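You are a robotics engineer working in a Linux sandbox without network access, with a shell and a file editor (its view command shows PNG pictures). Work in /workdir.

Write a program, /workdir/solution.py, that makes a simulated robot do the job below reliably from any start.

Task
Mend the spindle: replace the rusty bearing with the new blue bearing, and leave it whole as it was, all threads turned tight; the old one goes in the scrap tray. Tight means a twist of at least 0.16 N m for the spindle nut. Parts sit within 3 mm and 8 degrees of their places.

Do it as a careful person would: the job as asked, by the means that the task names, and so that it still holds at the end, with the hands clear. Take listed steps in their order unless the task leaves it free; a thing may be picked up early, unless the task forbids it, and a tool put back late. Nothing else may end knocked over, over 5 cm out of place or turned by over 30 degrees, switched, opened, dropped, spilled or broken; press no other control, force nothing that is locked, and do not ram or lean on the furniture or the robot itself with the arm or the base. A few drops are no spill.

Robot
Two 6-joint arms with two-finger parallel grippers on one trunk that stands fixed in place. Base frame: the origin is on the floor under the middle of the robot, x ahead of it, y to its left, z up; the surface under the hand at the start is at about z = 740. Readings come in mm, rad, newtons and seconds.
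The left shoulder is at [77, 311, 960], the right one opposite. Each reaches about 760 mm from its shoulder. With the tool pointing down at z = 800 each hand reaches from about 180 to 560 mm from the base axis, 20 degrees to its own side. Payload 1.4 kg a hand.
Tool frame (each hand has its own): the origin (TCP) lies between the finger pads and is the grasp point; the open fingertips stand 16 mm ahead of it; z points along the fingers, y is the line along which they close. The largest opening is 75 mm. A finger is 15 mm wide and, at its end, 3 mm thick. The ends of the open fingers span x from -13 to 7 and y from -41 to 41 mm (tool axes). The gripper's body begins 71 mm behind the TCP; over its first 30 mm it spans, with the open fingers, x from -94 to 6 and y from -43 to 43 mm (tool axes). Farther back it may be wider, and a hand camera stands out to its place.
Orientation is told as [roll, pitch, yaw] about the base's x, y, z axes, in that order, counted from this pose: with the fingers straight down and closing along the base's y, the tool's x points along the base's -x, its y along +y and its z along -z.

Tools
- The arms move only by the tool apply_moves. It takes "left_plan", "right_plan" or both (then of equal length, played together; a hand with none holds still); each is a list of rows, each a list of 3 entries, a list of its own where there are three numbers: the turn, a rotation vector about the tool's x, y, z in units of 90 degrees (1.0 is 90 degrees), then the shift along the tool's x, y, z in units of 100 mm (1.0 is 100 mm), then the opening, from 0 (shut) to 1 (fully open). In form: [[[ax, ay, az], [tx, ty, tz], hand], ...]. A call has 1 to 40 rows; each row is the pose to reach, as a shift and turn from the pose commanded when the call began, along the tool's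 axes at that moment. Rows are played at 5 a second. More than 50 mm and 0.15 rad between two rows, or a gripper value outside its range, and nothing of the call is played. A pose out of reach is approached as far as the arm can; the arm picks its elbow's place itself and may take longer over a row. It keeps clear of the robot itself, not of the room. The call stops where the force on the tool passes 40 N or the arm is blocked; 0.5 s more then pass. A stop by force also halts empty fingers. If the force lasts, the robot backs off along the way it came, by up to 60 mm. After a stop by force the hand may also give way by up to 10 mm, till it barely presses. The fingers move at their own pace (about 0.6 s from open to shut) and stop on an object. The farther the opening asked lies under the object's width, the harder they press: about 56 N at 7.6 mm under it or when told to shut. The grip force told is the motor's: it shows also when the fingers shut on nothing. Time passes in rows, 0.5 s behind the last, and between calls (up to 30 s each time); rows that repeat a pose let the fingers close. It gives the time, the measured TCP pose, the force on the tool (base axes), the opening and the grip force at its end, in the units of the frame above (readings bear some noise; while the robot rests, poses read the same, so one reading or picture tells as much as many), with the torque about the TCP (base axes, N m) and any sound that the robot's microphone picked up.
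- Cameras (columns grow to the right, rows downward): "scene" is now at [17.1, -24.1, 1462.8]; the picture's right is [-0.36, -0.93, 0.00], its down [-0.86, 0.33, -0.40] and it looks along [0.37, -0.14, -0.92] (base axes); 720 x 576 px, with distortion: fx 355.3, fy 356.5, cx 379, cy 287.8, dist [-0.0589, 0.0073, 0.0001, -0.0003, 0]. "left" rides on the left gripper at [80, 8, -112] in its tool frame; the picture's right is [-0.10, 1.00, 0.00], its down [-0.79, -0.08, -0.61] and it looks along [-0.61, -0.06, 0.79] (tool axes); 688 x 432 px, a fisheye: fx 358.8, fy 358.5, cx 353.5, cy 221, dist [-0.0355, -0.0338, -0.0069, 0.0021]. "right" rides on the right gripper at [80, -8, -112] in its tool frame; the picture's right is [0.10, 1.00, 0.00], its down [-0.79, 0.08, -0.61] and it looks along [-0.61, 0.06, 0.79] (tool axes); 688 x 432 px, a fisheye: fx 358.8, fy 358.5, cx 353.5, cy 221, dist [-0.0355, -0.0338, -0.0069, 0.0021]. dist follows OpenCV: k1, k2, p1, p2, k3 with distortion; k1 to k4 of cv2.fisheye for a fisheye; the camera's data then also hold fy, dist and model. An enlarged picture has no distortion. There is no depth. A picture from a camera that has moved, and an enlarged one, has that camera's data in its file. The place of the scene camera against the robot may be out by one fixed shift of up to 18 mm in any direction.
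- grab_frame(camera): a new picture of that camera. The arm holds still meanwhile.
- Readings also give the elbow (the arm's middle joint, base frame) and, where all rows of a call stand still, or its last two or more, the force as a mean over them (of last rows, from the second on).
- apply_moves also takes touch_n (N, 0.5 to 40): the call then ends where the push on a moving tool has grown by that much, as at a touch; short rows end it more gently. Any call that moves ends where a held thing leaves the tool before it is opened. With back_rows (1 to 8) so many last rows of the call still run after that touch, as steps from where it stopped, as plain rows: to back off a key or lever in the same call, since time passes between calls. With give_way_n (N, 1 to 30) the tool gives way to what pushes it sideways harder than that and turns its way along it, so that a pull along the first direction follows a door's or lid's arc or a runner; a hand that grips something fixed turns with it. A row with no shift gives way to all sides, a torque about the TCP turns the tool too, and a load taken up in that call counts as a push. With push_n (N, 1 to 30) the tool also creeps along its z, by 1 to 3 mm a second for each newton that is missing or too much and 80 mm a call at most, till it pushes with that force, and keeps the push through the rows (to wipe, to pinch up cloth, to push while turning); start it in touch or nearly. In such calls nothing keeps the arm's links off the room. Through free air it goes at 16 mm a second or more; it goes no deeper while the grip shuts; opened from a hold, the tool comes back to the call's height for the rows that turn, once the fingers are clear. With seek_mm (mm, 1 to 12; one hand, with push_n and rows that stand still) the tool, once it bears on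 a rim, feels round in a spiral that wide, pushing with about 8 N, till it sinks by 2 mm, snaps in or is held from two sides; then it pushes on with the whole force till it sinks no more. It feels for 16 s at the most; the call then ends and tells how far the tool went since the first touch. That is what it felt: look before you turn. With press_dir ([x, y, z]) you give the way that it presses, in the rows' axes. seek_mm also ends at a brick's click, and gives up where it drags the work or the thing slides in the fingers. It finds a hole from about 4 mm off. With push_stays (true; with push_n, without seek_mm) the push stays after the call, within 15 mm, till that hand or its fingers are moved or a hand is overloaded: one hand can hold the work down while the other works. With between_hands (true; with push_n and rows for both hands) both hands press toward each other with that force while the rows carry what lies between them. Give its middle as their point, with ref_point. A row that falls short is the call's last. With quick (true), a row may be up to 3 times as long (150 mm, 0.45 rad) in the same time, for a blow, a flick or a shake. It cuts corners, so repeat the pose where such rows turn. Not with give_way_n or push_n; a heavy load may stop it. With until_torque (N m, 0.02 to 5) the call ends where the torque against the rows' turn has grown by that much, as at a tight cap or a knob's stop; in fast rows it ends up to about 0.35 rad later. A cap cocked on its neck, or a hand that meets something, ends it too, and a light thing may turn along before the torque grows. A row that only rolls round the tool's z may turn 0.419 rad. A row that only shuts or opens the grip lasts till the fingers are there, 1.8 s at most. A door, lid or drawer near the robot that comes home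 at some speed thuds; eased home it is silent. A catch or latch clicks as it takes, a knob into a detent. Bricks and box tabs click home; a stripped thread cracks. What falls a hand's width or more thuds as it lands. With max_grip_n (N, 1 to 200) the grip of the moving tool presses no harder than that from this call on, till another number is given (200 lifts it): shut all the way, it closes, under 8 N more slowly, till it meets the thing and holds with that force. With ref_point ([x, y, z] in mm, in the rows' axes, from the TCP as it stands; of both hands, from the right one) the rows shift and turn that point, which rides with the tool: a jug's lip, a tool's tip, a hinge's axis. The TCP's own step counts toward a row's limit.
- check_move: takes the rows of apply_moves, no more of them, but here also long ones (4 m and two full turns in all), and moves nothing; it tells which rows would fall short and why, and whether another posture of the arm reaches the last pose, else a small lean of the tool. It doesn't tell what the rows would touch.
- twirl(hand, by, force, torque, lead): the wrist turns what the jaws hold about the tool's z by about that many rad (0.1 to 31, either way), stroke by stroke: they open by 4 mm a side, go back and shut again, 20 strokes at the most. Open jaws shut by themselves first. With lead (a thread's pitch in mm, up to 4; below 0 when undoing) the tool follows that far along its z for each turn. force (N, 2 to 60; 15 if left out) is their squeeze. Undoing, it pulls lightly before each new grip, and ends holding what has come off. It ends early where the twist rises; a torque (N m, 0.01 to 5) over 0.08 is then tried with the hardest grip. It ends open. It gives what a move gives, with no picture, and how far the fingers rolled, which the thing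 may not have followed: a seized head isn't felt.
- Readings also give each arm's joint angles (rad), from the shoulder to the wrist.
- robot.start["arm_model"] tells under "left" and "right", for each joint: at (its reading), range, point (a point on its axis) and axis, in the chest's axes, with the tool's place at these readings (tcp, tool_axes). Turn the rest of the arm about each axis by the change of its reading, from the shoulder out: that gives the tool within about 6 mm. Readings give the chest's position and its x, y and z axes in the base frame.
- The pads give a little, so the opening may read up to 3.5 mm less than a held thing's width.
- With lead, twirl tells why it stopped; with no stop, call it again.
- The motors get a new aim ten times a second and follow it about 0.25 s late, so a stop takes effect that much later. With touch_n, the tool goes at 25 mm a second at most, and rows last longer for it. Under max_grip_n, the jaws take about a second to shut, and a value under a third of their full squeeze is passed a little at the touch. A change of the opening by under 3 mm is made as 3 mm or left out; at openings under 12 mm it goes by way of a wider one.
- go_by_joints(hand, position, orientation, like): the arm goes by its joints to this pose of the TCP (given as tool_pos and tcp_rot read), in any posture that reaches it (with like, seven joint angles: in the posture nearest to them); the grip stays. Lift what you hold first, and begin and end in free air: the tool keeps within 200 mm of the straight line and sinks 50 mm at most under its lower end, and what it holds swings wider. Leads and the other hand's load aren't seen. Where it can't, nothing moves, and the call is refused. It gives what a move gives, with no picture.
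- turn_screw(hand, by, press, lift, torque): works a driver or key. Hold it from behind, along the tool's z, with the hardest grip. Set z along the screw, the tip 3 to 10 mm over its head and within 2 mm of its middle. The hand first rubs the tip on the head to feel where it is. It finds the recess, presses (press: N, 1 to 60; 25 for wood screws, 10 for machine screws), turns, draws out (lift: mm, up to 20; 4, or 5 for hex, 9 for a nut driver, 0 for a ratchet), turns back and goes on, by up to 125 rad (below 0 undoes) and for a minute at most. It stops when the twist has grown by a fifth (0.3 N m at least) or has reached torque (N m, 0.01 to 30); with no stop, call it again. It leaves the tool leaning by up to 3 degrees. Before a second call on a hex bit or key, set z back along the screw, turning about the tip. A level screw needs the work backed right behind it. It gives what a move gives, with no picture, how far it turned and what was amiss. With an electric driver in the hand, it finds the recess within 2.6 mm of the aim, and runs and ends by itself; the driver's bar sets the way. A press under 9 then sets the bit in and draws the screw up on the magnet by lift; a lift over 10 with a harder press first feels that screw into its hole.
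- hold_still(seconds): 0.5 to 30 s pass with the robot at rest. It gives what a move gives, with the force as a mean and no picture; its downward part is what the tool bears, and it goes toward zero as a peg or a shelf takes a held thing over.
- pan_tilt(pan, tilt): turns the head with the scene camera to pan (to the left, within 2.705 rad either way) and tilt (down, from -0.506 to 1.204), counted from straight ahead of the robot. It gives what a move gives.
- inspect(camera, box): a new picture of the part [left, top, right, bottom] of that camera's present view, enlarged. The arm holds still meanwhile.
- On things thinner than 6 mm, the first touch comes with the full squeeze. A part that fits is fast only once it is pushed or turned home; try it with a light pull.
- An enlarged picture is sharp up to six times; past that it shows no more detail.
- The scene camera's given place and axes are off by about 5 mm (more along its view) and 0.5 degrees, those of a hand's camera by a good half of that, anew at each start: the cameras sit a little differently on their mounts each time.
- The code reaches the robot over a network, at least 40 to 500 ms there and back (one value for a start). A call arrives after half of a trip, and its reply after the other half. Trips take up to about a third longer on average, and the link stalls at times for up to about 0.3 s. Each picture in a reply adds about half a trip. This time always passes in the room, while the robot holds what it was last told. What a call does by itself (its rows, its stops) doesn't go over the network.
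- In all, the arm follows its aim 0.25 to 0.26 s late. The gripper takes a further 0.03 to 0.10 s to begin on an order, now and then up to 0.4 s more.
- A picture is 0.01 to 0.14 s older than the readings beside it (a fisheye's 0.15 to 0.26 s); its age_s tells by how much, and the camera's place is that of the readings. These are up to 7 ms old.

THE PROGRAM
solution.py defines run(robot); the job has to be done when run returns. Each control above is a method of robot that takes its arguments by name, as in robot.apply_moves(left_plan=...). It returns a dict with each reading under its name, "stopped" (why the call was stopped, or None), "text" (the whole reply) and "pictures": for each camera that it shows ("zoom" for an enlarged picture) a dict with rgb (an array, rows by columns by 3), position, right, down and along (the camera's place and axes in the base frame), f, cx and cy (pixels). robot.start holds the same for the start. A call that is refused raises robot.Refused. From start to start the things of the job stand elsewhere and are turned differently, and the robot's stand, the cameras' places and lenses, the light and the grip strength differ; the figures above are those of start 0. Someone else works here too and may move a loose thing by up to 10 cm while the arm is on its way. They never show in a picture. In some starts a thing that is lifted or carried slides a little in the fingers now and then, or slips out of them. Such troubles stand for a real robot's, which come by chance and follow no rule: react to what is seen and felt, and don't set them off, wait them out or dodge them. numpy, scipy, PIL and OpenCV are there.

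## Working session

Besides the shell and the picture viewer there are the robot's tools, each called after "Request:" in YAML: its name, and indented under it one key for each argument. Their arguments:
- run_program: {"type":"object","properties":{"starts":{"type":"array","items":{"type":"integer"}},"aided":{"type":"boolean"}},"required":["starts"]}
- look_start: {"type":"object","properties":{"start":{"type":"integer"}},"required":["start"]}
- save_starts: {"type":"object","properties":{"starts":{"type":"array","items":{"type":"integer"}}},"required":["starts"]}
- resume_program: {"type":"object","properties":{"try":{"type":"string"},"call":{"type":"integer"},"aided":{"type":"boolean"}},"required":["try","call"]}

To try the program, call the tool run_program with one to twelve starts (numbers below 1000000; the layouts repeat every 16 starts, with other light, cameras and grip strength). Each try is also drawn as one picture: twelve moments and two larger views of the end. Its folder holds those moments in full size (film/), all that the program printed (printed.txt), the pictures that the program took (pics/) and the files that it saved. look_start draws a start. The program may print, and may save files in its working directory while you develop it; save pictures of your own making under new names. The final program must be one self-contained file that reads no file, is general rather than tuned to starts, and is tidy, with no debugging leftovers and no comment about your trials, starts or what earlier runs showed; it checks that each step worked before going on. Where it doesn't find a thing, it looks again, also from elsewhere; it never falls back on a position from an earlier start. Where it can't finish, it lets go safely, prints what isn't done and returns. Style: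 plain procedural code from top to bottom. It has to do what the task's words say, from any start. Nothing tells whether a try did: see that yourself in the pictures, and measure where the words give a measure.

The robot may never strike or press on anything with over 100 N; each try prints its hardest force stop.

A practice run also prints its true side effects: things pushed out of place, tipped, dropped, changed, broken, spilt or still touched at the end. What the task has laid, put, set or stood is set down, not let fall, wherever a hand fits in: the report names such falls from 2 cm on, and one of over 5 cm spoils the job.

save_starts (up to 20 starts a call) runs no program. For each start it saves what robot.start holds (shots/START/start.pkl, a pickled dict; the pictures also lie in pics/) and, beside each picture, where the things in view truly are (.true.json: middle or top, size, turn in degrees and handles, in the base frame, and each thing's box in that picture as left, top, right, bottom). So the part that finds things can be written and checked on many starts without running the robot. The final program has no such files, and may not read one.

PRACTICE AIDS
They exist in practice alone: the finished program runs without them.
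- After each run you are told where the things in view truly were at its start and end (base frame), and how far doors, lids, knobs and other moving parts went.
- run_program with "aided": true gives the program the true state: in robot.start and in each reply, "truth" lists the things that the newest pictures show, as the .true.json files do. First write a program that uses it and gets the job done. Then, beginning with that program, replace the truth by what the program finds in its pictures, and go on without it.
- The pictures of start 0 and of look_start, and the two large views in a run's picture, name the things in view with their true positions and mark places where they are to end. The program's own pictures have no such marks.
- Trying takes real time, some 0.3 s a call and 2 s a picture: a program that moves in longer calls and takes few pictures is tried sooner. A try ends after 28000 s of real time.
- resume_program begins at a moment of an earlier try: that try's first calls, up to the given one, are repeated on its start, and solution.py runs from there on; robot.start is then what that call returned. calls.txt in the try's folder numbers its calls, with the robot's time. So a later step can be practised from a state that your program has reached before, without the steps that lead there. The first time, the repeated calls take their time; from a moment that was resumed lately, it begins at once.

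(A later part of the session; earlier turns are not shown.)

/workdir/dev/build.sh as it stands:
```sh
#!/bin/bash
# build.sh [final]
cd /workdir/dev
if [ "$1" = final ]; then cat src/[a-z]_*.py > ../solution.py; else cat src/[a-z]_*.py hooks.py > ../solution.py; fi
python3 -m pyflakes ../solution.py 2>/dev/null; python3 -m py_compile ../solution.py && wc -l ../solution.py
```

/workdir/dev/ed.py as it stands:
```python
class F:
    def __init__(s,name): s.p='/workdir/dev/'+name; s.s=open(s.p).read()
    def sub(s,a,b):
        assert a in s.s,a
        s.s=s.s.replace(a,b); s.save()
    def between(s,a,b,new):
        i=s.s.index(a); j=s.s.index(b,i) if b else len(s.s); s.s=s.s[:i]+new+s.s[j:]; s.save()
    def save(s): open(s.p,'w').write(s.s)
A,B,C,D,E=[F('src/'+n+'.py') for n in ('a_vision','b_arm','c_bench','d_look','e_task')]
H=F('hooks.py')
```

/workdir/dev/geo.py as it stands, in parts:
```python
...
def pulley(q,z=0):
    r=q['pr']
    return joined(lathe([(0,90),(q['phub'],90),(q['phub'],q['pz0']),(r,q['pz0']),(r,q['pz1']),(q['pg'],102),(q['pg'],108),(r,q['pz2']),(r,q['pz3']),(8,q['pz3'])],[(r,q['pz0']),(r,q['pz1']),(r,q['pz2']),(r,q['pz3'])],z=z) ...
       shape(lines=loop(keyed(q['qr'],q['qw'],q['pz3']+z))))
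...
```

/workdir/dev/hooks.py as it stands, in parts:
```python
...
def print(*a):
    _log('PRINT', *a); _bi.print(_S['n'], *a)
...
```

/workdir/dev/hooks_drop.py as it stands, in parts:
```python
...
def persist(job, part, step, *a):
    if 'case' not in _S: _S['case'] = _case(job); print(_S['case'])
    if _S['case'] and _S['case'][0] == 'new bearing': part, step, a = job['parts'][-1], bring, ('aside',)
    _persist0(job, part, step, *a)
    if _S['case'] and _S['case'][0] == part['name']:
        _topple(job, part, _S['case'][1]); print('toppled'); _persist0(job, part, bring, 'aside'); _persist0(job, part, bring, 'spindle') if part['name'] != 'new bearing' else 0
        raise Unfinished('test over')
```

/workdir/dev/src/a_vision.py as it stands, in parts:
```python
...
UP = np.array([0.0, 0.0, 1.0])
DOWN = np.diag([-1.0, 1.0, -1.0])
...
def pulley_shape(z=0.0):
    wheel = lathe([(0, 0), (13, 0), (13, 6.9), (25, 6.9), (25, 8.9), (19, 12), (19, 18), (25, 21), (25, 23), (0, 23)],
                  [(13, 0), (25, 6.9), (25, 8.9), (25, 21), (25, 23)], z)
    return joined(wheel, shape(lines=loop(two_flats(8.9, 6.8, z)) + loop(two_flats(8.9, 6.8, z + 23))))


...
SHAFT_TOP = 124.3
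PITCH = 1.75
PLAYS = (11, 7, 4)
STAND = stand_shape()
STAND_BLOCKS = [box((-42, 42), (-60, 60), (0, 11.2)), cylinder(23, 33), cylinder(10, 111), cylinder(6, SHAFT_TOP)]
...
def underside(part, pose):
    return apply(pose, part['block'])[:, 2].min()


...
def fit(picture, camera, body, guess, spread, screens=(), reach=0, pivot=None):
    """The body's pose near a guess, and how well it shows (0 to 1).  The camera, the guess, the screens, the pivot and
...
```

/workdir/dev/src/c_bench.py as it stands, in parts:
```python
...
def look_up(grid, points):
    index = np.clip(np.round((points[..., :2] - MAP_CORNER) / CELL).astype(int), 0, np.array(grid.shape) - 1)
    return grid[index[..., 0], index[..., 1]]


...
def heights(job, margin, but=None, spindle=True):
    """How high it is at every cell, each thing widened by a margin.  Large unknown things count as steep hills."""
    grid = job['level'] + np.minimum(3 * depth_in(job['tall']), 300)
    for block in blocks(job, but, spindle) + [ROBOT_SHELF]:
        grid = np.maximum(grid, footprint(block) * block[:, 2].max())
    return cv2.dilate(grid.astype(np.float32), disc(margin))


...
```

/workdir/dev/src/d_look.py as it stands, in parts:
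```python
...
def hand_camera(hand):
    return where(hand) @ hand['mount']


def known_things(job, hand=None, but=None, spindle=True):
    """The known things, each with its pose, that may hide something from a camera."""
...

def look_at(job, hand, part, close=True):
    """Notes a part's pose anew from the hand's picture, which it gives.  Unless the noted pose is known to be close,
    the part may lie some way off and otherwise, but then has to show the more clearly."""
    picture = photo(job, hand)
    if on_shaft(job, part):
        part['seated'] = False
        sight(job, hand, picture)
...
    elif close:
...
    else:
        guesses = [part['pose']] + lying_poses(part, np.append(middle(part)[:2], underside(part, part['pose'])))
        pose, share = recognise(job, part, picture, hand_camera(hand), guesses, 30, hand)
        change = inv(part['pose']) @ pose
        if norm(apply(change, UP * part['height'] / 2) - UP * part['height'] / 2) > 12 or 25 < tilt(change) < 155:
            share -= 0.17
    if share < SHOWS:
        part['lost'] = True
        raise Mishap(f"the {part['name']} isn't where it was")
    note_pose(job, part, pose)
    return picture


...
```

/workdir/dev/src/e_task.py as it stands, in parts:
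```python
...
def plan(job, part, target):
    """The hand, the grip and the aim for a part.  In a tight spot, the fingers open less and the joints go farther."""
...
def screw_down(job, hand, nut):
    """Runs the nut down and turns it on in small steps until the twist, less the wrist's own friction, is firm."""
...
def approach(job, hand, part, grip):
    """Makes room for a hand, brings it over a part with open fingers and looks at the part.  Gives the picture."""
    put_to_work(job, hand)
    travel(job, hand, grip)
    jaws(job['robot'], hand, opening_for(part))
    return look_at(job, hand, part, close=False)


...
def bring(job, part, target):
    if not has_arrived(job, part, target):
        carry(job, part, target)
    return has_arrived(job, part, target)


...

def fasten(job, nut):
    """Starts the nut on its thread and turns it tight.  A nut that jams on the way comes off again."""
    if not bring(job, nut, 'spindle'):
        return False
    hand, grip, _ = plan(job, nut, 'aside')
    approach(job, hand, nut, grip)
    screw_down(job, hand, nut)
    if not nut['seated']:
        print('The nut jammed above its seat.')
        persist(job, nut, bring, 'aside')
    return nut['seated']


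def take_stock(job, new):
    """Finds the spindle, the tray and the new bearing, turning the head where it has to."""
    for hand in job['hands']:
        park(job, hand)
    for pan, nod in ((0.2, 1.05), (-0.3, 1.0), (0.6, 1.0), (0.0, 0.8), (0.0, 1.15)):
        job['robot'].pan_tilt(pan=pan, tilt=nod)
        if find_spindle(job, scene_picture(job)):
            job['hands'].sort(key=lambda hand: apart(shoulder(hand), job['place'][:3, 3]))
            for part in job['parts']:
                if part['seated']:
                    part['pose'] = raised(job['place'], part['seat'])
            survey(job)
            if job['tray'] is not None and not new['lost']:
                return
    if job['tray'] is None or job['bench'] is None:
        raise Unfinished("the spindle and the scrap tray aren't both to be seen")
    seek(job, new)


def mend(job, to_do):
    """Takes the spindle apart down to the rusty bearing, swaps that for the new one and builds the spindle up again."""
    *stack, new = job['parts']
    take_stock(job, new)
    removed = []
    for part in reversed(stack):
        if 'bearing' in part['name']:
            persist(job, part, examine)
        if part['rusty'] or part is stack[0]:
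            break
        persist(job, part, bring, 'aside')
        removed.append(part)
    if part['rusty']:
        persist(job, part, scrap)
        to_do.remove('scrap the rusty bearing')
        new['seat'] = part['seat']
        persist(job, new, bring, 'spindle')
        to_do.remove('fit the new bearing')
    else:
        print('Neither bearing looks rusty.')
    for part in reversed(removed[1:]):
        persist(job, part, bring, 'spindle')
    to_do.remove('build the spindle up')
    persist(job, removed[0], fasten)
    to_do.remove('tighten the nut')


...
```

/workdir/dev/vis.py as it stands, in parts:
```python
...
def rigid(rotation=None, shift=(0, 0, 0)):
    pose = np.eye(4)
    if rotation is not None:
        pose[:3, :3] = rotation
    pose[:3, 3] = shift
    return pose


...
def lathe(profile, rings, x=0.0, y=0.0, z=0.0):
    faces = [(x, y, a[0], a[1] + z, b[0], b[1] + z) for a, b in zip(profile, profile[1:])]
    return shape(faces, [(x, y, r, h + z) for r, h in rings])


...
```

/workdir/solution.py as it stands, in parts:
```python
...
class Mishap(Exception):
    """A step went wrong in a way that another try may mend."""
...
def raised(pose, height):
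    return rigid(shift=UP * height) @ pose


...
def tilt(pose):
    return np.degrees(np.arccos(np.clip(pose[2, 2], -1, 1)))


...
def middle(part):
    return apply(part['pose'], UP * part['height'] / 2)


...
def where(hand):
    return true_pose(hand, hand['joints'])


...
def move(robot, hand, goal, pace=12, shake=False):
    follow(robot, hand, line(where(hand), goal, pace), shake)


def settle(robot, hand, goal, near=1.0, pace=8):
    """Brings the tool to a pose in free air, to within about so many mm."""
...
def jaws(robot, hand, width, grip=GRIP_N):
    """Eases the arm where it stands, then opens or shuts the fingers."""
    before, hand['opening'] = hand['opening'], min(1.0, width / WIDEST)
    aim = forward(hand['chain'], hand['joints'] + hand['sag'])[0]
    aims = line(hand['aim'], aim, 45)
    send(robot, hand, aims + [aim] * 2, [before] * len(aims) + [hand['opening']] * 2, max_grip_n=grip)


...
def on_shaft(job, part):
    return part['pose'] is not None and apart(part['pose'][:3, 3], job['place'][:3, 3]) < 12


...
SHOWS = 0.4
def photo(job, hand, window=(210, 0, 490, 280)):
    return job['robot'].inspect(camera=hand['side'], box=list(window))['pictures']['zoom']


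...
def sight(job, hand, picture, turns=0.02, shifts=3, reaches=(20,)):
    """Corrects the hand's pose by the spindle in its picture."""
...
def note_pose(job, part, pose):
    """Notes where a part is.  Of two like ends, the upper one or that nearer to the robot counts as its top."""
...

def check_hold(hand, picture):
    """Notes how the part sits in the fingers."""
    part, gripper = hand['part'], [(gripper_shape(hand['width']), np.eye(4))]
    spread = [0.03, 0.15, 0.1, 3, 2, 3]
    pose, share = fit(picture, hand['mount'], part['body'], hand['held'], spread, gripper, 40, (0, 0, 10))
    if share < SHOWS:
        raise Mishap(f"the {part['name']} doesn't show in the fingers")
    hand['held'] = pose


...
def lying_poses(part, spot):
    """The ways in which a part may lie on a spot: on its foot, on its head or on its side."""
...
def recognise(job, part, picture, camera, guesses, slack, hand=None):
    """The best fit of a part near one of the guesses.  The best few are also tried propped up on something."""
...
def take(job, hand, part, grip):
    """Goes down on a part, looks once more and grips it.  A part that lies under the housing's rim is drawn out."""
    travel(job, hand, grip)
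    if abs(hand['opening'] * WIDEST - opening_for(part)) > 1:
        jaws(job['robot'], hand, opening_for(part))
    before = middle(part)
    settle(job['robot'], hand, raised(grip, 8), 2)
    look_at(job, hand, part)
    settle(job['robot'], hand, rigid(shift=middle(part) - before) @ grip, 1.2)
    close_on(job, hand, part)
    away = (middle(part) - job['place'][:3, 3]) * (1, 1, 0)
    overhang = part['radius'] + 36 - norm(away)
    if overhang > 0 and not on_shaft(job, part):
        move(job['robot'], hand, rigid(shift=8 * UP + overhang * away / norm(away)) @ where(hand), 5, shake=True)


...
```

View /tmp/a.png

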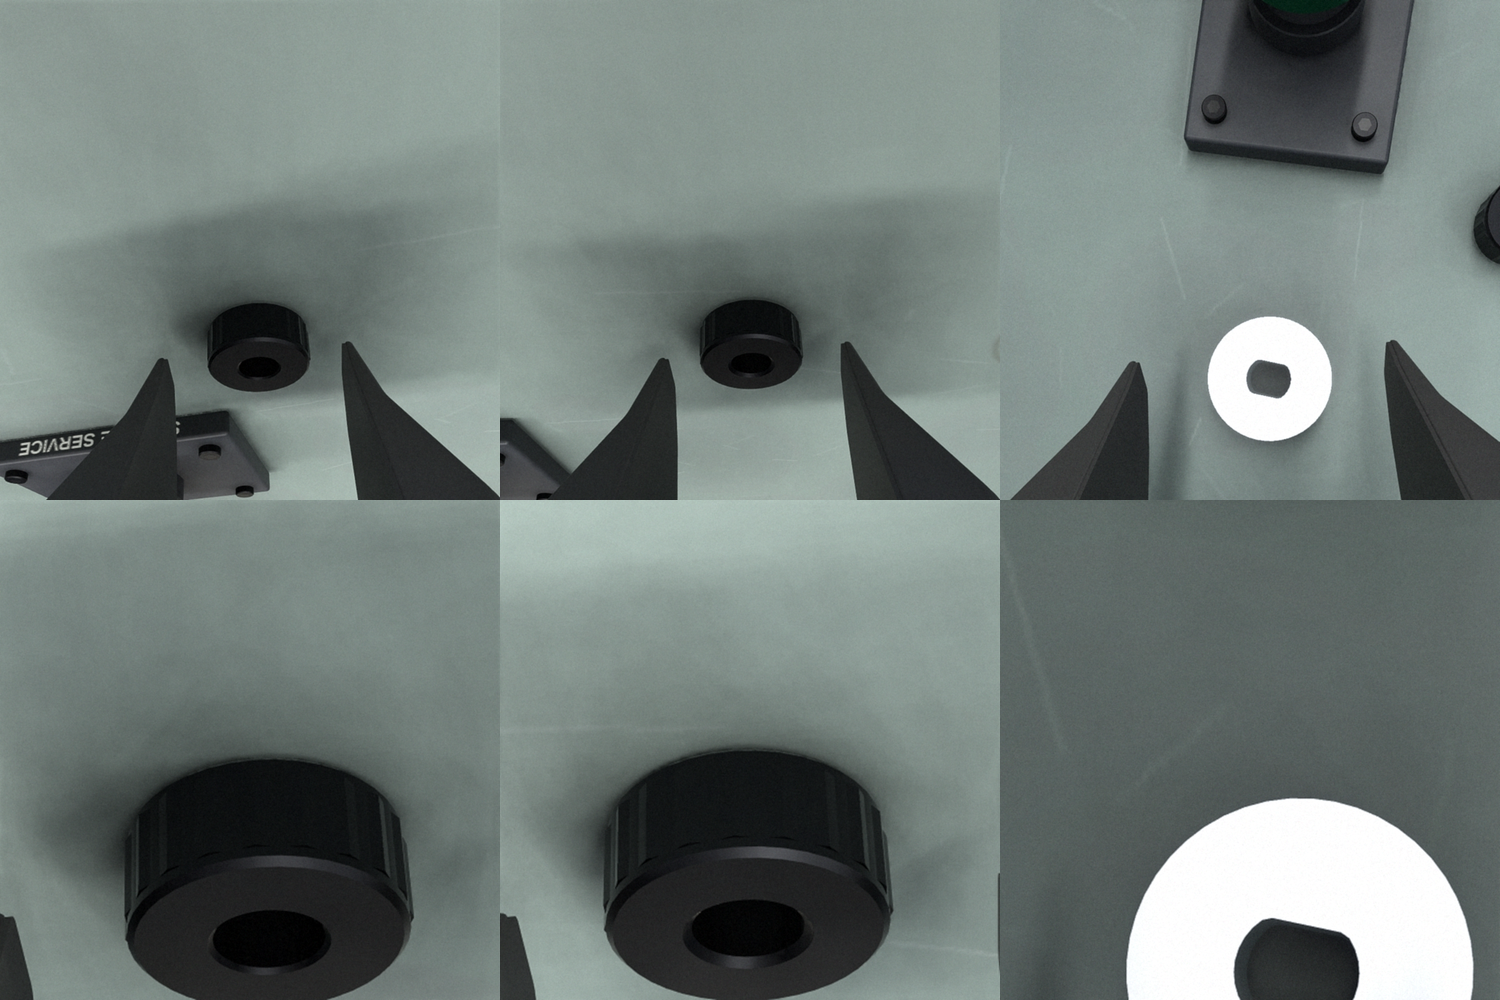

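```bash
cd /workdir/dev; cat > /tmp/e.py <<'E'
from ed import *
D.sub('''def look_at(job, hand, part, close=True):''','''def way_up(job, hand, pulley, picture, pose):
    """From above the pulley's two ends look alike, but on its head its wheel lies lower by the height of the hub."""
    spread = [0.03, 0.03, 0.1, 10, 10, 15]
    free, _ = fit(picture, hand_camera(hand), pulley['body'], pose, spread, known_things(job, hand, pulley))
    sunk = look_up(heights(job, 0, pulley), free[:3, 3]) - underside(pulley, free)
    if abs(free[2, 2]) > 0.995 and 4.5 < sunk * free[2, 2] < 12:
        return free @ rigid(DOWN, UP * (pulley['height'] + HUB))
    return pose


def look_at(job, hand, part, close=True):''')
D.sub("""        change = inv(part['pose']) @ pose
""","""        if part['name'] == 'pulley':
            pose = way_up(job, hand, part, picture, pose)
        change = inv(part['pose']) @ pose
""")
A.sub("PITCH = 1.75\n","PITCH = 1.75\nHUB = 6.9\n")
A.sub("""    wheel = lathe([(0, 0), (13, 0), (13, 6.9), (25, 6.9), (25, 8.9), (19, 12), (19, 18), (25, 21), (25, 23), (0, 23)],
                  [(13, 0), (25, 6.9), (25, 8.9), (25, 21), (25, 23)], z)""","""    wheel = lathe([(0, 0), (13, 0), (13, HUB), (25, HUB), (25, 8.9), (19, 12), (19, 18), (25, 21), (25, 23), (0, 23)],
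                  [(13, 0), (25, HUB), (25, 8.9), (25, 21), (25, 23)], z)""")
E.between("def fasten(","def take_stock(",'''def fasten(job, nut, pulley):
    """Starts the nut on its thread and turns it tight.  If it jams on the way, the pulley under it is seated anew."""
    if not bring(job, nut, 'spindle'):
        return False
    hand, grip, _ = plan(job, nut, 'aside')
    approach(job, hand, nut, grip)
    screw_down(job, hand, nut)
    if not nut['seated']:
        print('The nut jammed above its seat.')
        for part, target in ((nut, 'aside'), (pulley, 'aside'), (pulley, 'spindle')):
            persist(job, part, bring, target)
    return nut['seated']


''')
E.sub("persist(job, removed[0], fasten)","persist(job, removed[0], fasten, removed[1])")
E
PYTHONPATH=. python3 /tmp/e.py && ./build.sh final && python3 lint.py; cat hooks_drop.py | head -60
```

```text
1657 ../solution.py
unused top ['run'] dups []
long []
nodoc ['run']

# ======== lying tests
_SP={0:(380,50),1:(430,200),2:(530,200),3:(480,250),4:(530,100),5:(380,100),6:(430,150),7:(480,200),8:(430,150),9:(530,150),10:(430,150),11:(530,250),12:(480,200),13:(430,50),14:(480,200),15:(430,100)}
_TR={0:(432,-107),1:(510,-100),2:(514,55),3:(516,45),4:(385,-54),5:(460,-200),6:(422,-117),7:(369,81),8:(477,-2),9:(452,-153),10:(406,-132),11:(449,113),12:(361,125),13:(494,-81),14:(560,-100),15:(510,-200)}
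_CASES = {0: ('housing', 1), 5: ('pulley', 2), 6: ('housing', 2), 13: ('pulley', 1), 1: ('new bearing', 1)}
def _case(job):
    return _CASES.get(min(_SP, key=lambda k: apart(job['place'][:3, 3], np.array(_SP[k])) + apart(job['tray'][:3, 3], np.array(_TR[k]))))
def _topple(job, part, times):
    hand = job['hands'][0]; robot = job['robot']
    for k in range(times):
        yaws = [outward(hand, middle(part)) + y for y in YAWS] if k == 0 else [yaw]
        room = room_for(job, hand, part, middle(part))
        grip = next(g for g in (grasp(part, y, l) for l in (45, 40, 35) for y in yaws) if has_room(room, g, inv(g) @ part['pose']))
        approach(job, hand, part, grip); take(job, hand, part, grasp(part, heading(grip), leaning(grip))); travel(job, hand, where(hand))
        room = room_for(job, hand, part, np.zeros(3))
        def opts():
            for site in bare_sites(job, hand, False, 105):
                p = facing(site, outward(hand, site) + 85, -44, apply(hand['held'], UP * part['height'] / 2))
                p = raised(p, job['level'] - underside(part, p @ hand['held']))
                if has_room(room, p, hand['held']): yield p
        pose = next(opts()); yaw = heading(pose); travel(job, hand, pose); set_down(job, hand, pose)
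    part['lost'] = True
_persist0 = persist
def persist(job, part, step, *a):
    if 'case' not in _S: _S['case'] = _case(job); print(_S['case'])
    if _S['case'] and _S['case'][0] == 'new bearing': part, step, a = job['parts'][-1], bring, ('aside',)
    _persist0(job, part, step, *a)
    if _S['case'] and _S['case'][0] == part['name']:
        _topple(job, part, _S['case'][1]); print('toppled'); _persist0(job, part, bring, 'aside'); _persist0(job, part, bring, 'spindle') if part['name'] != 'new bearing' else 0
        raise Unfinished('test over')
```

```bash
cd /workdir/dev; cat > hooks_resume.py <<'E'

def mend(job, to_do):
    _S['job'] = job
    *stack, new = job['parts']; pulley, nut = stack[4], stack[5]
    job['parts'].pop()
    for p in ([nut] if _ON else [nut, pulley]): p.update(seated=False, lost=True)
    for hand in job['hands']:
        move(job['robot'], hand, raised(where(hand), 60 * (where(hand)[2, 3] < 950)), 10); jaws(job['robot'], hand, 75)
    take_stock(job, stack[0])
    persist(job, pulley, bring, 'spindle')
    if _ON: persist(job, nut, fasten, pulley)
    to_do.clear()
E
./build.sh; (echo; echo "_ON = False"; cat hooks_resume.py) >> ../solution.py
```

```text
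1754 ../solution.py
```

Request:
resume_program:
  try: "040_start123"
  call: 350
  aided: true

```text
start 123: the program ran to its end; ended at 1192 s after 48 calls; force stops 0; side effects: none; picture: runs/044_start123/film.png
truly, at the start (base frame, mm): blue bearing middle [429.0, -46.0, 746.0], turned 80.0 degrees; spindle housing middle [530.0, 250.0, 807.0], turned -90.0 degrees; belt pulley middle [530.0, 250.0, 841.0], turned -90.0 degrees; spindle nut middle [530.0, 250.0, 861.0], turned -90.0 degrees; scrap tray top [449.0, 113.0, 744.0], turned -169.0 degrees; scrap tray middle [449.0, 113.0, 753.0], turned -169.0 degrees
truly, at the end (base frame, mm): blue bearing middle [530.0, 250.0, 788.0], turned 116.0 degrees; spindle housing middle [530.0, 250.0, 807.0], turned -87.0 degrees; belt pulley middle [530.0, 250.0, 847.0], turned 90.0 degrees; spindle nut middle [432.0, 324.0, 747.0], turned -159.0 degrees; rusty bearing middle [450.0, 111.0, 750.0], turned -109.0 degrees; scrap tray top [449.0, 113.0, 744.0], turned -169.0 degrees
48 The spindle is mended.
calls 48 clock 1191.6 real 172 cpu 30
```

```bash
cd /workdir/runs/044_start123; grep -v "truth\|travel\|settle" log.txt | cut -c1-150 | head -42; ls pics | tr '\n' ' '
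```

```text
   2 1052.5  jaws l [ 249.4  463.5 1005.9] [ 0.9 -0.1 20.1] w75.0 tw0.02
   4 1054.5  jaws r [ 247.2 -470.6 1028.5] [ -2.2  -4.2 -19.7] w75.0 tw0.02
   9 1057.1  survey 
  12 1057.1   recognise pulley 0.21 [-97.5  71.7  22.8] tilt 180
  12 1057.1   recognise pulley 0.67 [ -8.3 151.9  22.3] tilt 180
  12 1057.1   note_pose pulley [ -8.3 151.9  22.3] tilt 179.8 yaw -1.5 seated False
  12 1057.1   recognise nut 0.84 [-98.4  73.8   0.2] tilt 0
  12 1057.1   recognise nut 0.09 [ -6.6 147.4  15.6] tilt 90
  12 1057.1   note_pose nut [-98.4  73.8   0.2] tilt 0.2 yaw 0.0 seated False
  12 1057.1  carry pulley spindle
  12 1057.1   plan left [ -9.6 157.5  18.9] [  0.   35.  103.5] aside
  12 1057.1   calibrate left
  14 1078.2      fit calibrate 0.95 shift [-2.6  2.9 -3. ] turn [-0. -0. -0.]
  15 1078.2      fit sight 0.71 shift [  0.9  -6.1 -16.7] turn [ 0.9 -0.2  0.5]
  15 1078.2      fit sight 0.72 shift [ 0.  -0.  -0.1] turn [ 0. -0.  0.]
  15 1078.2      fit sight 0.72 shift [ 0. -0. -0.] turn [ 0.  0. -0.]
  15 1078.2      fit sight 0.72 shift [-0. -0.  0.] turn [ 0. -0.  0.]
  17 1085.8      fit sight 0.71 shift [ 0.9 -0.6  0.3] turn [-0.  -0.1  0. ]
  17 1085.8      fit sight 0.71 shift [-0.  0. -0.] turn [0. 0. 0.]
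  19 1093.1      fit sight 0.70 shift [ 0.5  2.3 -0.6] turn [ 0.  -0.1  0.2]
  19 1093.1      fit sight 0.70 shift [-0.  0.  0.] turn [-0. -0. -0.]
  21 1103.2   jaws l [ -8.5 160.3  85.4] [ -0.4  34.8 103.3] w71.9 tw0.07
  22 1103.2   recognise pulley 0.95 [ -7.8 151.5  -3.2] tilt 1
  22 1103.2     fit way_up 0.95 shift [-0.1  0.  -0.1] turn [ 0.1  0.2 -0.2]
  22 1103.2   note_pose pulley [ -7.8 151.5  -3.2] tilt 0.5 yaw -2.9 seated False
  22 1103.2   plan left [-11.8 150.4  20.5] [  0.  -25.   13.4] spindle
  22 1103.2   take left pulley
  26 1123.7      fit look_at 0.58 shift [ 1.4 -0.6 -3.4] turn [-0.1 -0.8  0.2]
  26 1123.7    note_pose pulley [ -6.4 150.8  -6.6] tilt 0.3 yaw -2.6 seated False
  29 1132.3    jaws l [ -9.6 149.7  17.4] [ -0.1 -25.1  13.3] w48.0 tw0.0
  29 1132.3   slide_on left
  31 1137.1      fit check_hold 0.58 shift [-0.2  0.1  0.3] turn [0.1 0.1 0.2]
  32 1143.3    line_up left
  37 1155.3       fit check_hold 0.64 shift [-0.1 -0.   0.2] turn [ 0. -0. -0.]
  37 1155.3       fit sight 0.73 shift [ 0.6 -1.8  0.7] turn [-0.1 -0.2  0.1]
  40 1165.6    play False l [ -2.3  -1.3 144.2] [ -0.3 -24.9  16.7] w48.0 tw0.01 foot [  1.3  -0.3 119.9] tilt 0.3 yaw 0.5
  41 1169.2    play False l [ -5.2  -1.  130.5] [  0.1 -24.6  16.6] w48.0 tw-0.03 foot [ -1.7   0.1 106.2] tilt 0.2 yaw 0.5
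  42 1172.8    play False l [ -3.6  -2.3 121.7] [ -0.2 -25.1  16.5] w48.0 tw-0.1 foot [ 0.1 -1.3 97.5] tilt 0.4 yaw 0.3
  43 1176.3    play False l [ -3.3  -0.7 112.5] [  0.  -24.8  16.6] w48.0 tw-0.01 foot [ 0.3  0.4 88.2] tilt 0.0 yaw 0.5
  44 1179.5    play False l [ -3.1  -0.3 111.7] [ -0.1 -25.   16.7] w48.0 tw0.05 foot [ 0.6  0.8 87.5] tilt 0.2 yaw 0.5
  44 1179.5    leave left
  45 1180.9     jaws l [ -3.3  -0.6 112.2] [ -0.1 -25.   16.6] w71.9 tw0.0
412_scene.json 412_scene.png 413_zoom.json 413_zoom.png 414_scene.json 414_scene.png 415_zoom.json 415_zoom.png 416_zoom.json 416_zoom.png 418_zoom.json 418_zoom.png 419_zoom.json 419_zoom.png 421_zoom.json 421_zoom.png 423_zoom.json 423_zoom.png 426_zoom.json 426_zoom.png 431_zoom.json 431_zoom.png 436_zoom.json 436_zoom.png 442_zoom.json 442_zoom.png 453_zoom.json 453_zoom.png 
```

```bash
cd /workdir/dev; cat > /tmp/e.py <<'E'
from ed import *
D.between('def way_up(','def check_hold(','''def way_up(job, hand, pulley, picture, pose):
    """From above the pulley's two ends look alike, but on its head its wheel lies lower by the height of the hub.  So
    it counts as lying the noted way up, unless that would sink it into the ground or leave it in the air."""
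    if abs(pose[2, 2]) < 0.995:
        return pose
    reversal, spread = rigid(DOWN, UP * (pulley['height'] + HUB)), [0.03, 0.03, 0.1, 10, 10, 15]
    guess = pose @ reversal if pose[2, 2] * pulley['pose'][2, 2] < -0.5 else pose
    pose, _ = fit(picture, hand_camera(hand), pulley['body'], guess, spread, known_things(job, hand, pulley))
    sunk = look_up(heights(job, 0, pulley), pose[:3, 3]) - underside(pulley, pose)
    return pose @ reversal if 4.5 < sunk * pose[2, 2] < 12 else pose


def look_at(job, hand, part, close=True):
    """Notes a part's pose anew from the hand's picture, which it gives.  Unless the noted pose is known to be close,
    the part may lie some way off and otherwise, but then has to show the more clearly."""
    picture = photo(job, hand)
    if on_shaft(job, part):
        part['seated'] = False
        sight(job, hand, picture)
        pose, share = fit(picture, hand_camera(hand), part['body'], part['pose'], [0.03, 0.03, 0.1, 1.5, 1.5, 2],
                          known_things(job, hand, part), 15)
    elif close:
        pose, share = fit(picture, hand_camera(hand), part['body'], part['pose'], [0.03, 0.03, 0.1, 3, 3, 3],
                          known_things(job, hand, part), 25)
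    else:
        guesses = [part['pose']] + lying_poses(part, np.append(middle(part)[:2], underside(part, part['pose'])))
        pose, share = recognise(job, part, picture, hand_camera(hand), guesses, 30, hand)
        if norm(middle(part | {'pose': pose}) - middle(part)) > 12 or 25 < tilt(inv(part['pose']) @ pose) < 155:
            share -= 0.17
    if share < SHOWS:
        part['lost'] = True
        raise Mishap(f"the {part['name']} isn't where it was")
    if part['name'] == 'pulley' and not on_shaft(job, part):
        pose = way_up(job, hand, part, picture, pose)
    note_pose(job, part, pose)
    return picture


''')
E.sub("""    before = middle(part)
    settle(job['robot'], hand, raised(grip, 8), 2)
    look_at(job, hand, part)
""","""    before, axis = middle(part), part['pose'][:3, 2]
    settle(job['robot'], hand, raised(grip, 8), 2)
    look_at(job, hand, part)
    if axis @ part['pose'][:3, 2] < 0 and not part['reversible']:
        raise Mishap(f"the {part['name']} lies the other way up")
""")
E
PYTHONPATH=. python3 /tmp/e.py && ./build.sh final && python3 lint.py; ./build.sh; (echo; echo "_ON = False"; cat hooks_resume.py) >> ../solution.py
```

```text
1660 ../solution.py
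unused top ['run'] dups []
long []
nodoc ['run']
1757 ../solution.py
```

Request:
resume_program:
  try: "040_start123"
  call: 350
  aided: true

```text
start 123: the program ran to its end; ended at 1443 s after 110 calls; force stops 0; side effects: none; picture: runs/045_start123/film.png
truly, at the start (base frame, mm): blue bearing middle [429.0, -46.0, 746.0], turned 80.0 degrees; spindle housing middle [530.0, 250.0, 807.0], turned -90.0 degrees; belt pulley middle [530.0, 250.0, 841.0], turned -90.0 degrees; spindle nut middle [530.0, 250.0, 861.0], turned -90.0 degrees; scrap tray top [449.0, 113.0, 744.0], turned -169.0 degrees; scrap tray middle [449.0, 113.0, 753.0], turned -169.0 degrees
truly, at the end (base frame, mm): blue bearing middle [530.0, 250.0, 824.0], turned -87.0 degrees; spindle housing middle [530.0, 250.0, 807.0], turned -87.0 degrees; belt pulley middle [530.0, 250.0, 841.0], turned 91.0 degrees; spindle nut middle [432.0, 324.0, 747.0], turned -159.0 degrees; rusty bearing middle [450.0, 111.0, 750.0], turned -109.0 degrees; scrap tray top [449.0, 113.0, 744.0], turned -169.0 degrees
46 Trying again: the pulley isn't where it was
52 Trying again: the pulley isn't where it was
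58 Trying again: the pulley isn't where it was
110 The spindle is mended.
calls 110 clock 1442.5 real 520 cpu 119
```

```bash
cd /workdir/runs/045_start123; awk '$1>=21 && $1<=95' log.txt | grep -v "settle\|jaws\|sight" | cut -c1-150 | head -100; ls pics/*zoom.png | tr '\n' ' '
```

```text
  22 1106.3   recognise pulley 0.95 [ -8.2 151.5  -3.6] tilt 0
  22 1106.3     fit way_up 0.69 shift [-0.   0.  -0.3] turn [-0.  0.  0.]
  22 1106.3   note_pose pulley [ -8.  151.5  26.1] tilt 179.6 yaw -2.9 seated False
  22 1106.3   plan left [ -9.6 157.7  22. ] [  0.   40.  103.4] aside
  22 1106.3   take left pulley
  23 1119.1    travel l [ -7.9 159.9  90. ] [ -0.4  39.7 102.9] w71.9 tw0.01
  26 1126.5      fit look_at 0.69 shift [ 0.8 -0.3 -0.2] turn [ 0.2  0.3 -0.1]
  26 1126.5      fit way_up 0.69 shift [ 0. -0.  0.] turn [ 0.1  0.1 -0. ]
  26 1126.5    note_pose pulley [ -7.1 151.1  25.9] tilt 179.1 yaw -3.1 seated False
  31 1141.4   lay_aside left
  32 1146.0          truth belt pulley (520.0, 401.0, 809.0) 86.0 179
  32 1146.0    travel l [-10.6 156.3  79.8] [  0.9  39.7 104.1] w48.0 tw-0.03 foot [ -9.  150.   83.4] tilt 178.9 yaw -3.2
  33 1146.0      fit check_hold 0.68 shift [ 0.   0.1 -0.1] turn [-0.1  0.  -0.5]
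  34 1158.0          truth belt pulley (437.0, 481.0, 822.0) -158.0 88
  34 1158.0    travel l [-97.4 238.1  88.5] [ -0.3 -51.5 -61.8] w48.0 tw-0.03 foot [-99.  241.2  82. ] tilt 87.8 yaw 111.0
  35 1158.0    looks_bare True
  35 1158.0    set_down left
  36 1162.2           truth belt pulley (436.0, 479.0, 774.0) -158.0 88
  37 1165.2           truth belt pulley (438.0, 480.0, 775.0) -159.0 88
  38 1169.0           truth belt pulley (443.0, 483.0, 765.0) -160.0 87
  39 1172.2           truth belt pulley (443.0, 483.0, 765.0) -161.0 87
  39 1172.2     touch_down n2 l [-91.4 240.3  30.5] [  1.3 -52.8 -62.5] w48.0 tw0.02 foot [-92.9 243.3  23.9] tilt 86.6 yaw 107.9
  39 1172.2     leave left
  40 1173.6            truth belt pulley (455.0, 488.0, 765.0) 29.0 90
  41 1177.0            truth belt pulley (457.0, 489.0, 764.0) 29.0 90
  42 1177.0      recognise pulley 0.59 [-65.1 223.1  23.9] tilt 89
  42 1177.0      note_pose pulley [-65.1 223.1  23.9] tilt 88.9 yaw 119.2 seated False
  42 1177.0  carry pulley spindle
  42 1177.0   plan left [-74.5 239.9  33.6] [  0.   20.  119.2] aside
  44 1196.4   travel l [-74.7 240.9  80.6] [  0.4  20.1 119.3] w71.9 tw0.0
  46 1197.6   recognise pulley 0.39 [-78.2 248.9  25.4] tilt 90
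  46 1197.6  PRINT Trying again: the pulley isn't where it was
  46 1197.6  seek pulley
  46 1197.6   survey 
  47 1211.2    travel l [-281.8  212.6  268. ] [-0.1  0.1 20.1] w71.9 tw0.02
  49 1211.2    recognise pulley 0.55 [-80.8 248.4  24.9] tilt 90
  49 1211.2    note_pose pulley [-80.8 248.4  24.9] tilt 90.1 yaw -60.8 seated False
  49 1211.2  carry pulley spindle
  49 1211.2   plan left [-71.4 231.6  34.3] [  0.   20.  -60.8] aside
  50 1221.0   travel l [-71.2 233.3  82.4] [ -0.   20.  -60.6] w71.9 tw0.03
  52 1222.2   recognise pulley 0.33 [-80.2 251.1  26. ] tilt 91
  52 1222.2  PRINT Trying again: the pulley isn't where it was
  52 1222.2  seek pulley
  52 1222.2   survey 
  53 1234.6    travel l [-280.7  211.4  269.5] [ 0.1 -0.1 19.8] w71.9 tw-0.04
  55 1234.6    recognise pulley 0.55 [-80.8 248.4  24.9] tilt 90
  55 1234.6    note_pose pulley [-80.8 248.4  24.9] tilt 90.1 yaw -60.8 seated False
  55 1234.6  carry pulley spindle
  55 1234.6   plan left [-71.4 231.6  34.2] [  0.   20.  -60.8] aside
  56 1245.9   travel l [-71.  233.4  82.5] [  0.2  20.1 -60.5] w71.9 tw0.01
  58 1247.1   recognise pulley 0.34 [-80.3 251.   26.4] tilt 91
  58 1247.1  PRINT Trying again: the pulley isn't where it was
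  58 1247.1  seek pulley
  58 1247.1   survey 
  59 1261.7    travel l [-279.4  212.7  269.2] [ 0.1  0.1 19.8] w71.9 tw-0.03
  61 1261.7    recognise pulley 0.55 [-80.8 248.4  24.9] tilt 90
  61 1261.7    note_pose pulley [-80.8 248.4  24.9] tilt 90.1 yaw -60.8 seated False
  61 1261.7  carry pulley spindle
  61 1261.7   plan left [-70.  229.   32.5] [  0.  -40.  119.2] aside
  62 1277.3   travel l [-70.8 231.1  81.1] [  0.1 -39.9 119.1] w71.9 tw0.02
  64 1278.5   recognise pulley 0.60 [-79.1 250.2  25.7] tilt 91
  64 1278.5   note_pose pulley [-79.1 250.2  25.7] tilt 90.5 yaw -61.1 seated False
  64 1278.5   plan left [-68.4 230.8  33.2] [  0.  -40.  118.9] aside
  64 1278.5   take left pulley
  65 1291.0    travel l [-69.4 232.5  83.6] [  0.2 -40.1 118.8] w71.9 tw-0.01
  68 1298.0      fit look_at 0.72 shift [ 0.8 -1.4 -0.6] turn [-1.1 -0.6  0.2]
  68 1298.0    note_pose pulley [-78.3 248.8  25.1] tilt 89.3 yaw -60.9 seated False
  70 1303.9   lay_aside left
  71 1308.5          truth belt pulley (456.0, 488.0, 823.0) 29.0 90
  71 1308.5    travel l [-69.9 230.   91.6] [  0.9 -40.1 118.3] w48.0 tw-0.02 foot [-80.3 248.8  83.9] tilt 89.3 yaw -61.1
  72 1308.5      fit check_hold 0.76 shift [0.2 0.2 0.2] turn [ 0.   0.9 -0.8]
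  73 1318.2          truth belt pulley (476.0, 386.0, 813.0) 77.0 10
  73 1318.2    travel l [-54.8 140.6  86.6] [-0.4 40.4 92.2] w48.0 tw-0.01 foot [-54.7 136.3  64.2] tilt 7.9 yaw -86.9
  74 1318.2    looks_bare True
  74 1318.2    set_down left
  75 1322.7           truth belt pulley (474.0, 385.0, 764.0) 77.0 10
  76 1326.5           truth belt pulley (476.0, 383.0, 753.0) 78.0 8
  77 1329.7     touch_down n2 l [-53.9 138.1  25.8] [-0.8 41.9 92.6] w48.0 tw0.06 foot [-53.6 133.3   3.5] tilt 6.4 yaw -86.1
  77 1329.7     leave left
  78 1331.1            truth belt pulley (477.0, 384.0, 751.0) 78.0 0
  80 1334.5      recognise pulley 0.96 [-52.5 133.3   3.3] tilt 0
  80 1334.5        fit way_up 0.96 shift [-0.  0.  0.] turn [-0.   0.1 -0.6]
  80 1334.5      note_pose pulley [-52.6 133.3   3.3] tilt 0.2 yaw -10.1 seated False
  80 1334.5  carry pulley spindle
  80 1334.5   plan left [-56.6 132.4  27.1] [ -0.  -25.   12.4] spindle
  81 1350.8   travel l [-56.4 134.9  81.7] [  0.1 -25.   12.6] w71.9 tw0.0
  83 1352.0   recognise pulley 0.68 [-51.8 134.1  -0. ] tilt 0
  83 1352.0     fit way_up 0.68 shift [ 0.1  0.  -0.1] turn [-0.  -0.  -0.2]
  83 1352.0   note_pose pulley [-51.7 134.1  -0.1] tilt 0.2 yaw -12.1 seated False
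  83 1352.0   plan left [-55.9 133.2  23.7] [  0.  -25.   12.5] spindle
  83 1352.0   take left pulley
  84 1364.9    travel l [-54.7 135.7  83.2] [  0.1 -25.4  12.4] w71.9 tw-0.03
  87 1372.1      fit look_at 0.65 shift [ 0.1 -0.9 -0.1] turn [ 0.1 -0.1 -0.3]
  87 1372.1      fit way_up 0.65 shift [ 0.  0. -0.] turn [ 0.  -0.  -0.1]
  87 1372.1    note_pose pulley [-51.7 133.2  -0.2] tilt 0.3 yaw -12.5 seated False
  89 1378.0          truth belt pulley (477.0, 385.0, 752.0) 78.0 0
  89 1378.0   slide_on left
  90 1382.6          truth belt pulley (476.0, 385.0, 814.0) 78.0 1
  90 1382.6    travel l [-57.6 133.6  86.7] [  0.2 -24.3  12.6] w48.8 tw0.0 foot [-53.6 134.6  62.7] tilt 0.5 yaw -12.4
  91 1382.6      fit check_hold 0.77 shift [-0.7  0.1  0.5] turn [ 0.1 -0.2 -0.2]
pics/414_zoom.png pics/416_zoom.png pics/417_zoom.png pics/419_zoom.png pics/420_zoom.png pics/422_zoom.png pics/424_zoom.png pics/427_zoom.png pics/432_zoom.png pics/439_zoom.png pics/441_zoom.png pics/448_zoom.png pics/453_zoom.png pics/456_zoom.png pics/459_zoom.png pics/462_zoom.png pics/465_zoom.png pics/468_zoom.png pics/471_zoom.png pics/475_zoom.png pics/479_zoom.png pics/481_zoom.png pics/488_zoom.png pics/491_zoom.png pics/495_zoom.png pics/499_zoom.png pics/502_zoom.png pics/510_zoom.png pics/518_zoom.png 
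```

```bash
cd /workdir; ls; ls dev dev/src; wc -l dev/src/*.py; cat dev/build.sh
```

```text
__pycache__
dev
pics
runs
shots
solution.py
start0
dev:
base0.py
build.sh
bundle.py
cam.py
dbg.py
ed.py
final_038.py
geo.py
hooks.py
hooks_drop.py
hooks_resume.py
kin.py
kin2.py
lib1.py
lib2.py
lint.py
mk.sh
replay.py
src
src_037
src_038
surveys.py
t_far.py
t_ik.py
t_lie.py
t_map.py
t_near.py
t_near2.py
t_plan.py
t_pull.py
t_reach.py
t_survey.py
vis.py

dev/src:
a_vision.py
b_arm.py
c_bench.py
d_look.py
e_task.py
  442 dev/src/a_vision.py
  191 dev/src/b_arm.py
  162 dev/src/c_bench.py
  296 dev/src/d_look.py
  569 dev/src/e_task.py
 1660 total
#!/bin/bash
# build.sh [final]
cd /workdir/dev
if [ "$1" = final ]; then cat src/[a-z]_*.py > ../solution.py; else cat src/[a-z]_*.py hooks.py > ../solution.py; fi
python3 -m pyflakes ../solution.py 2>/dev/null; python3 -m py_compile ../solution.py && wc -l ../solution.py
```

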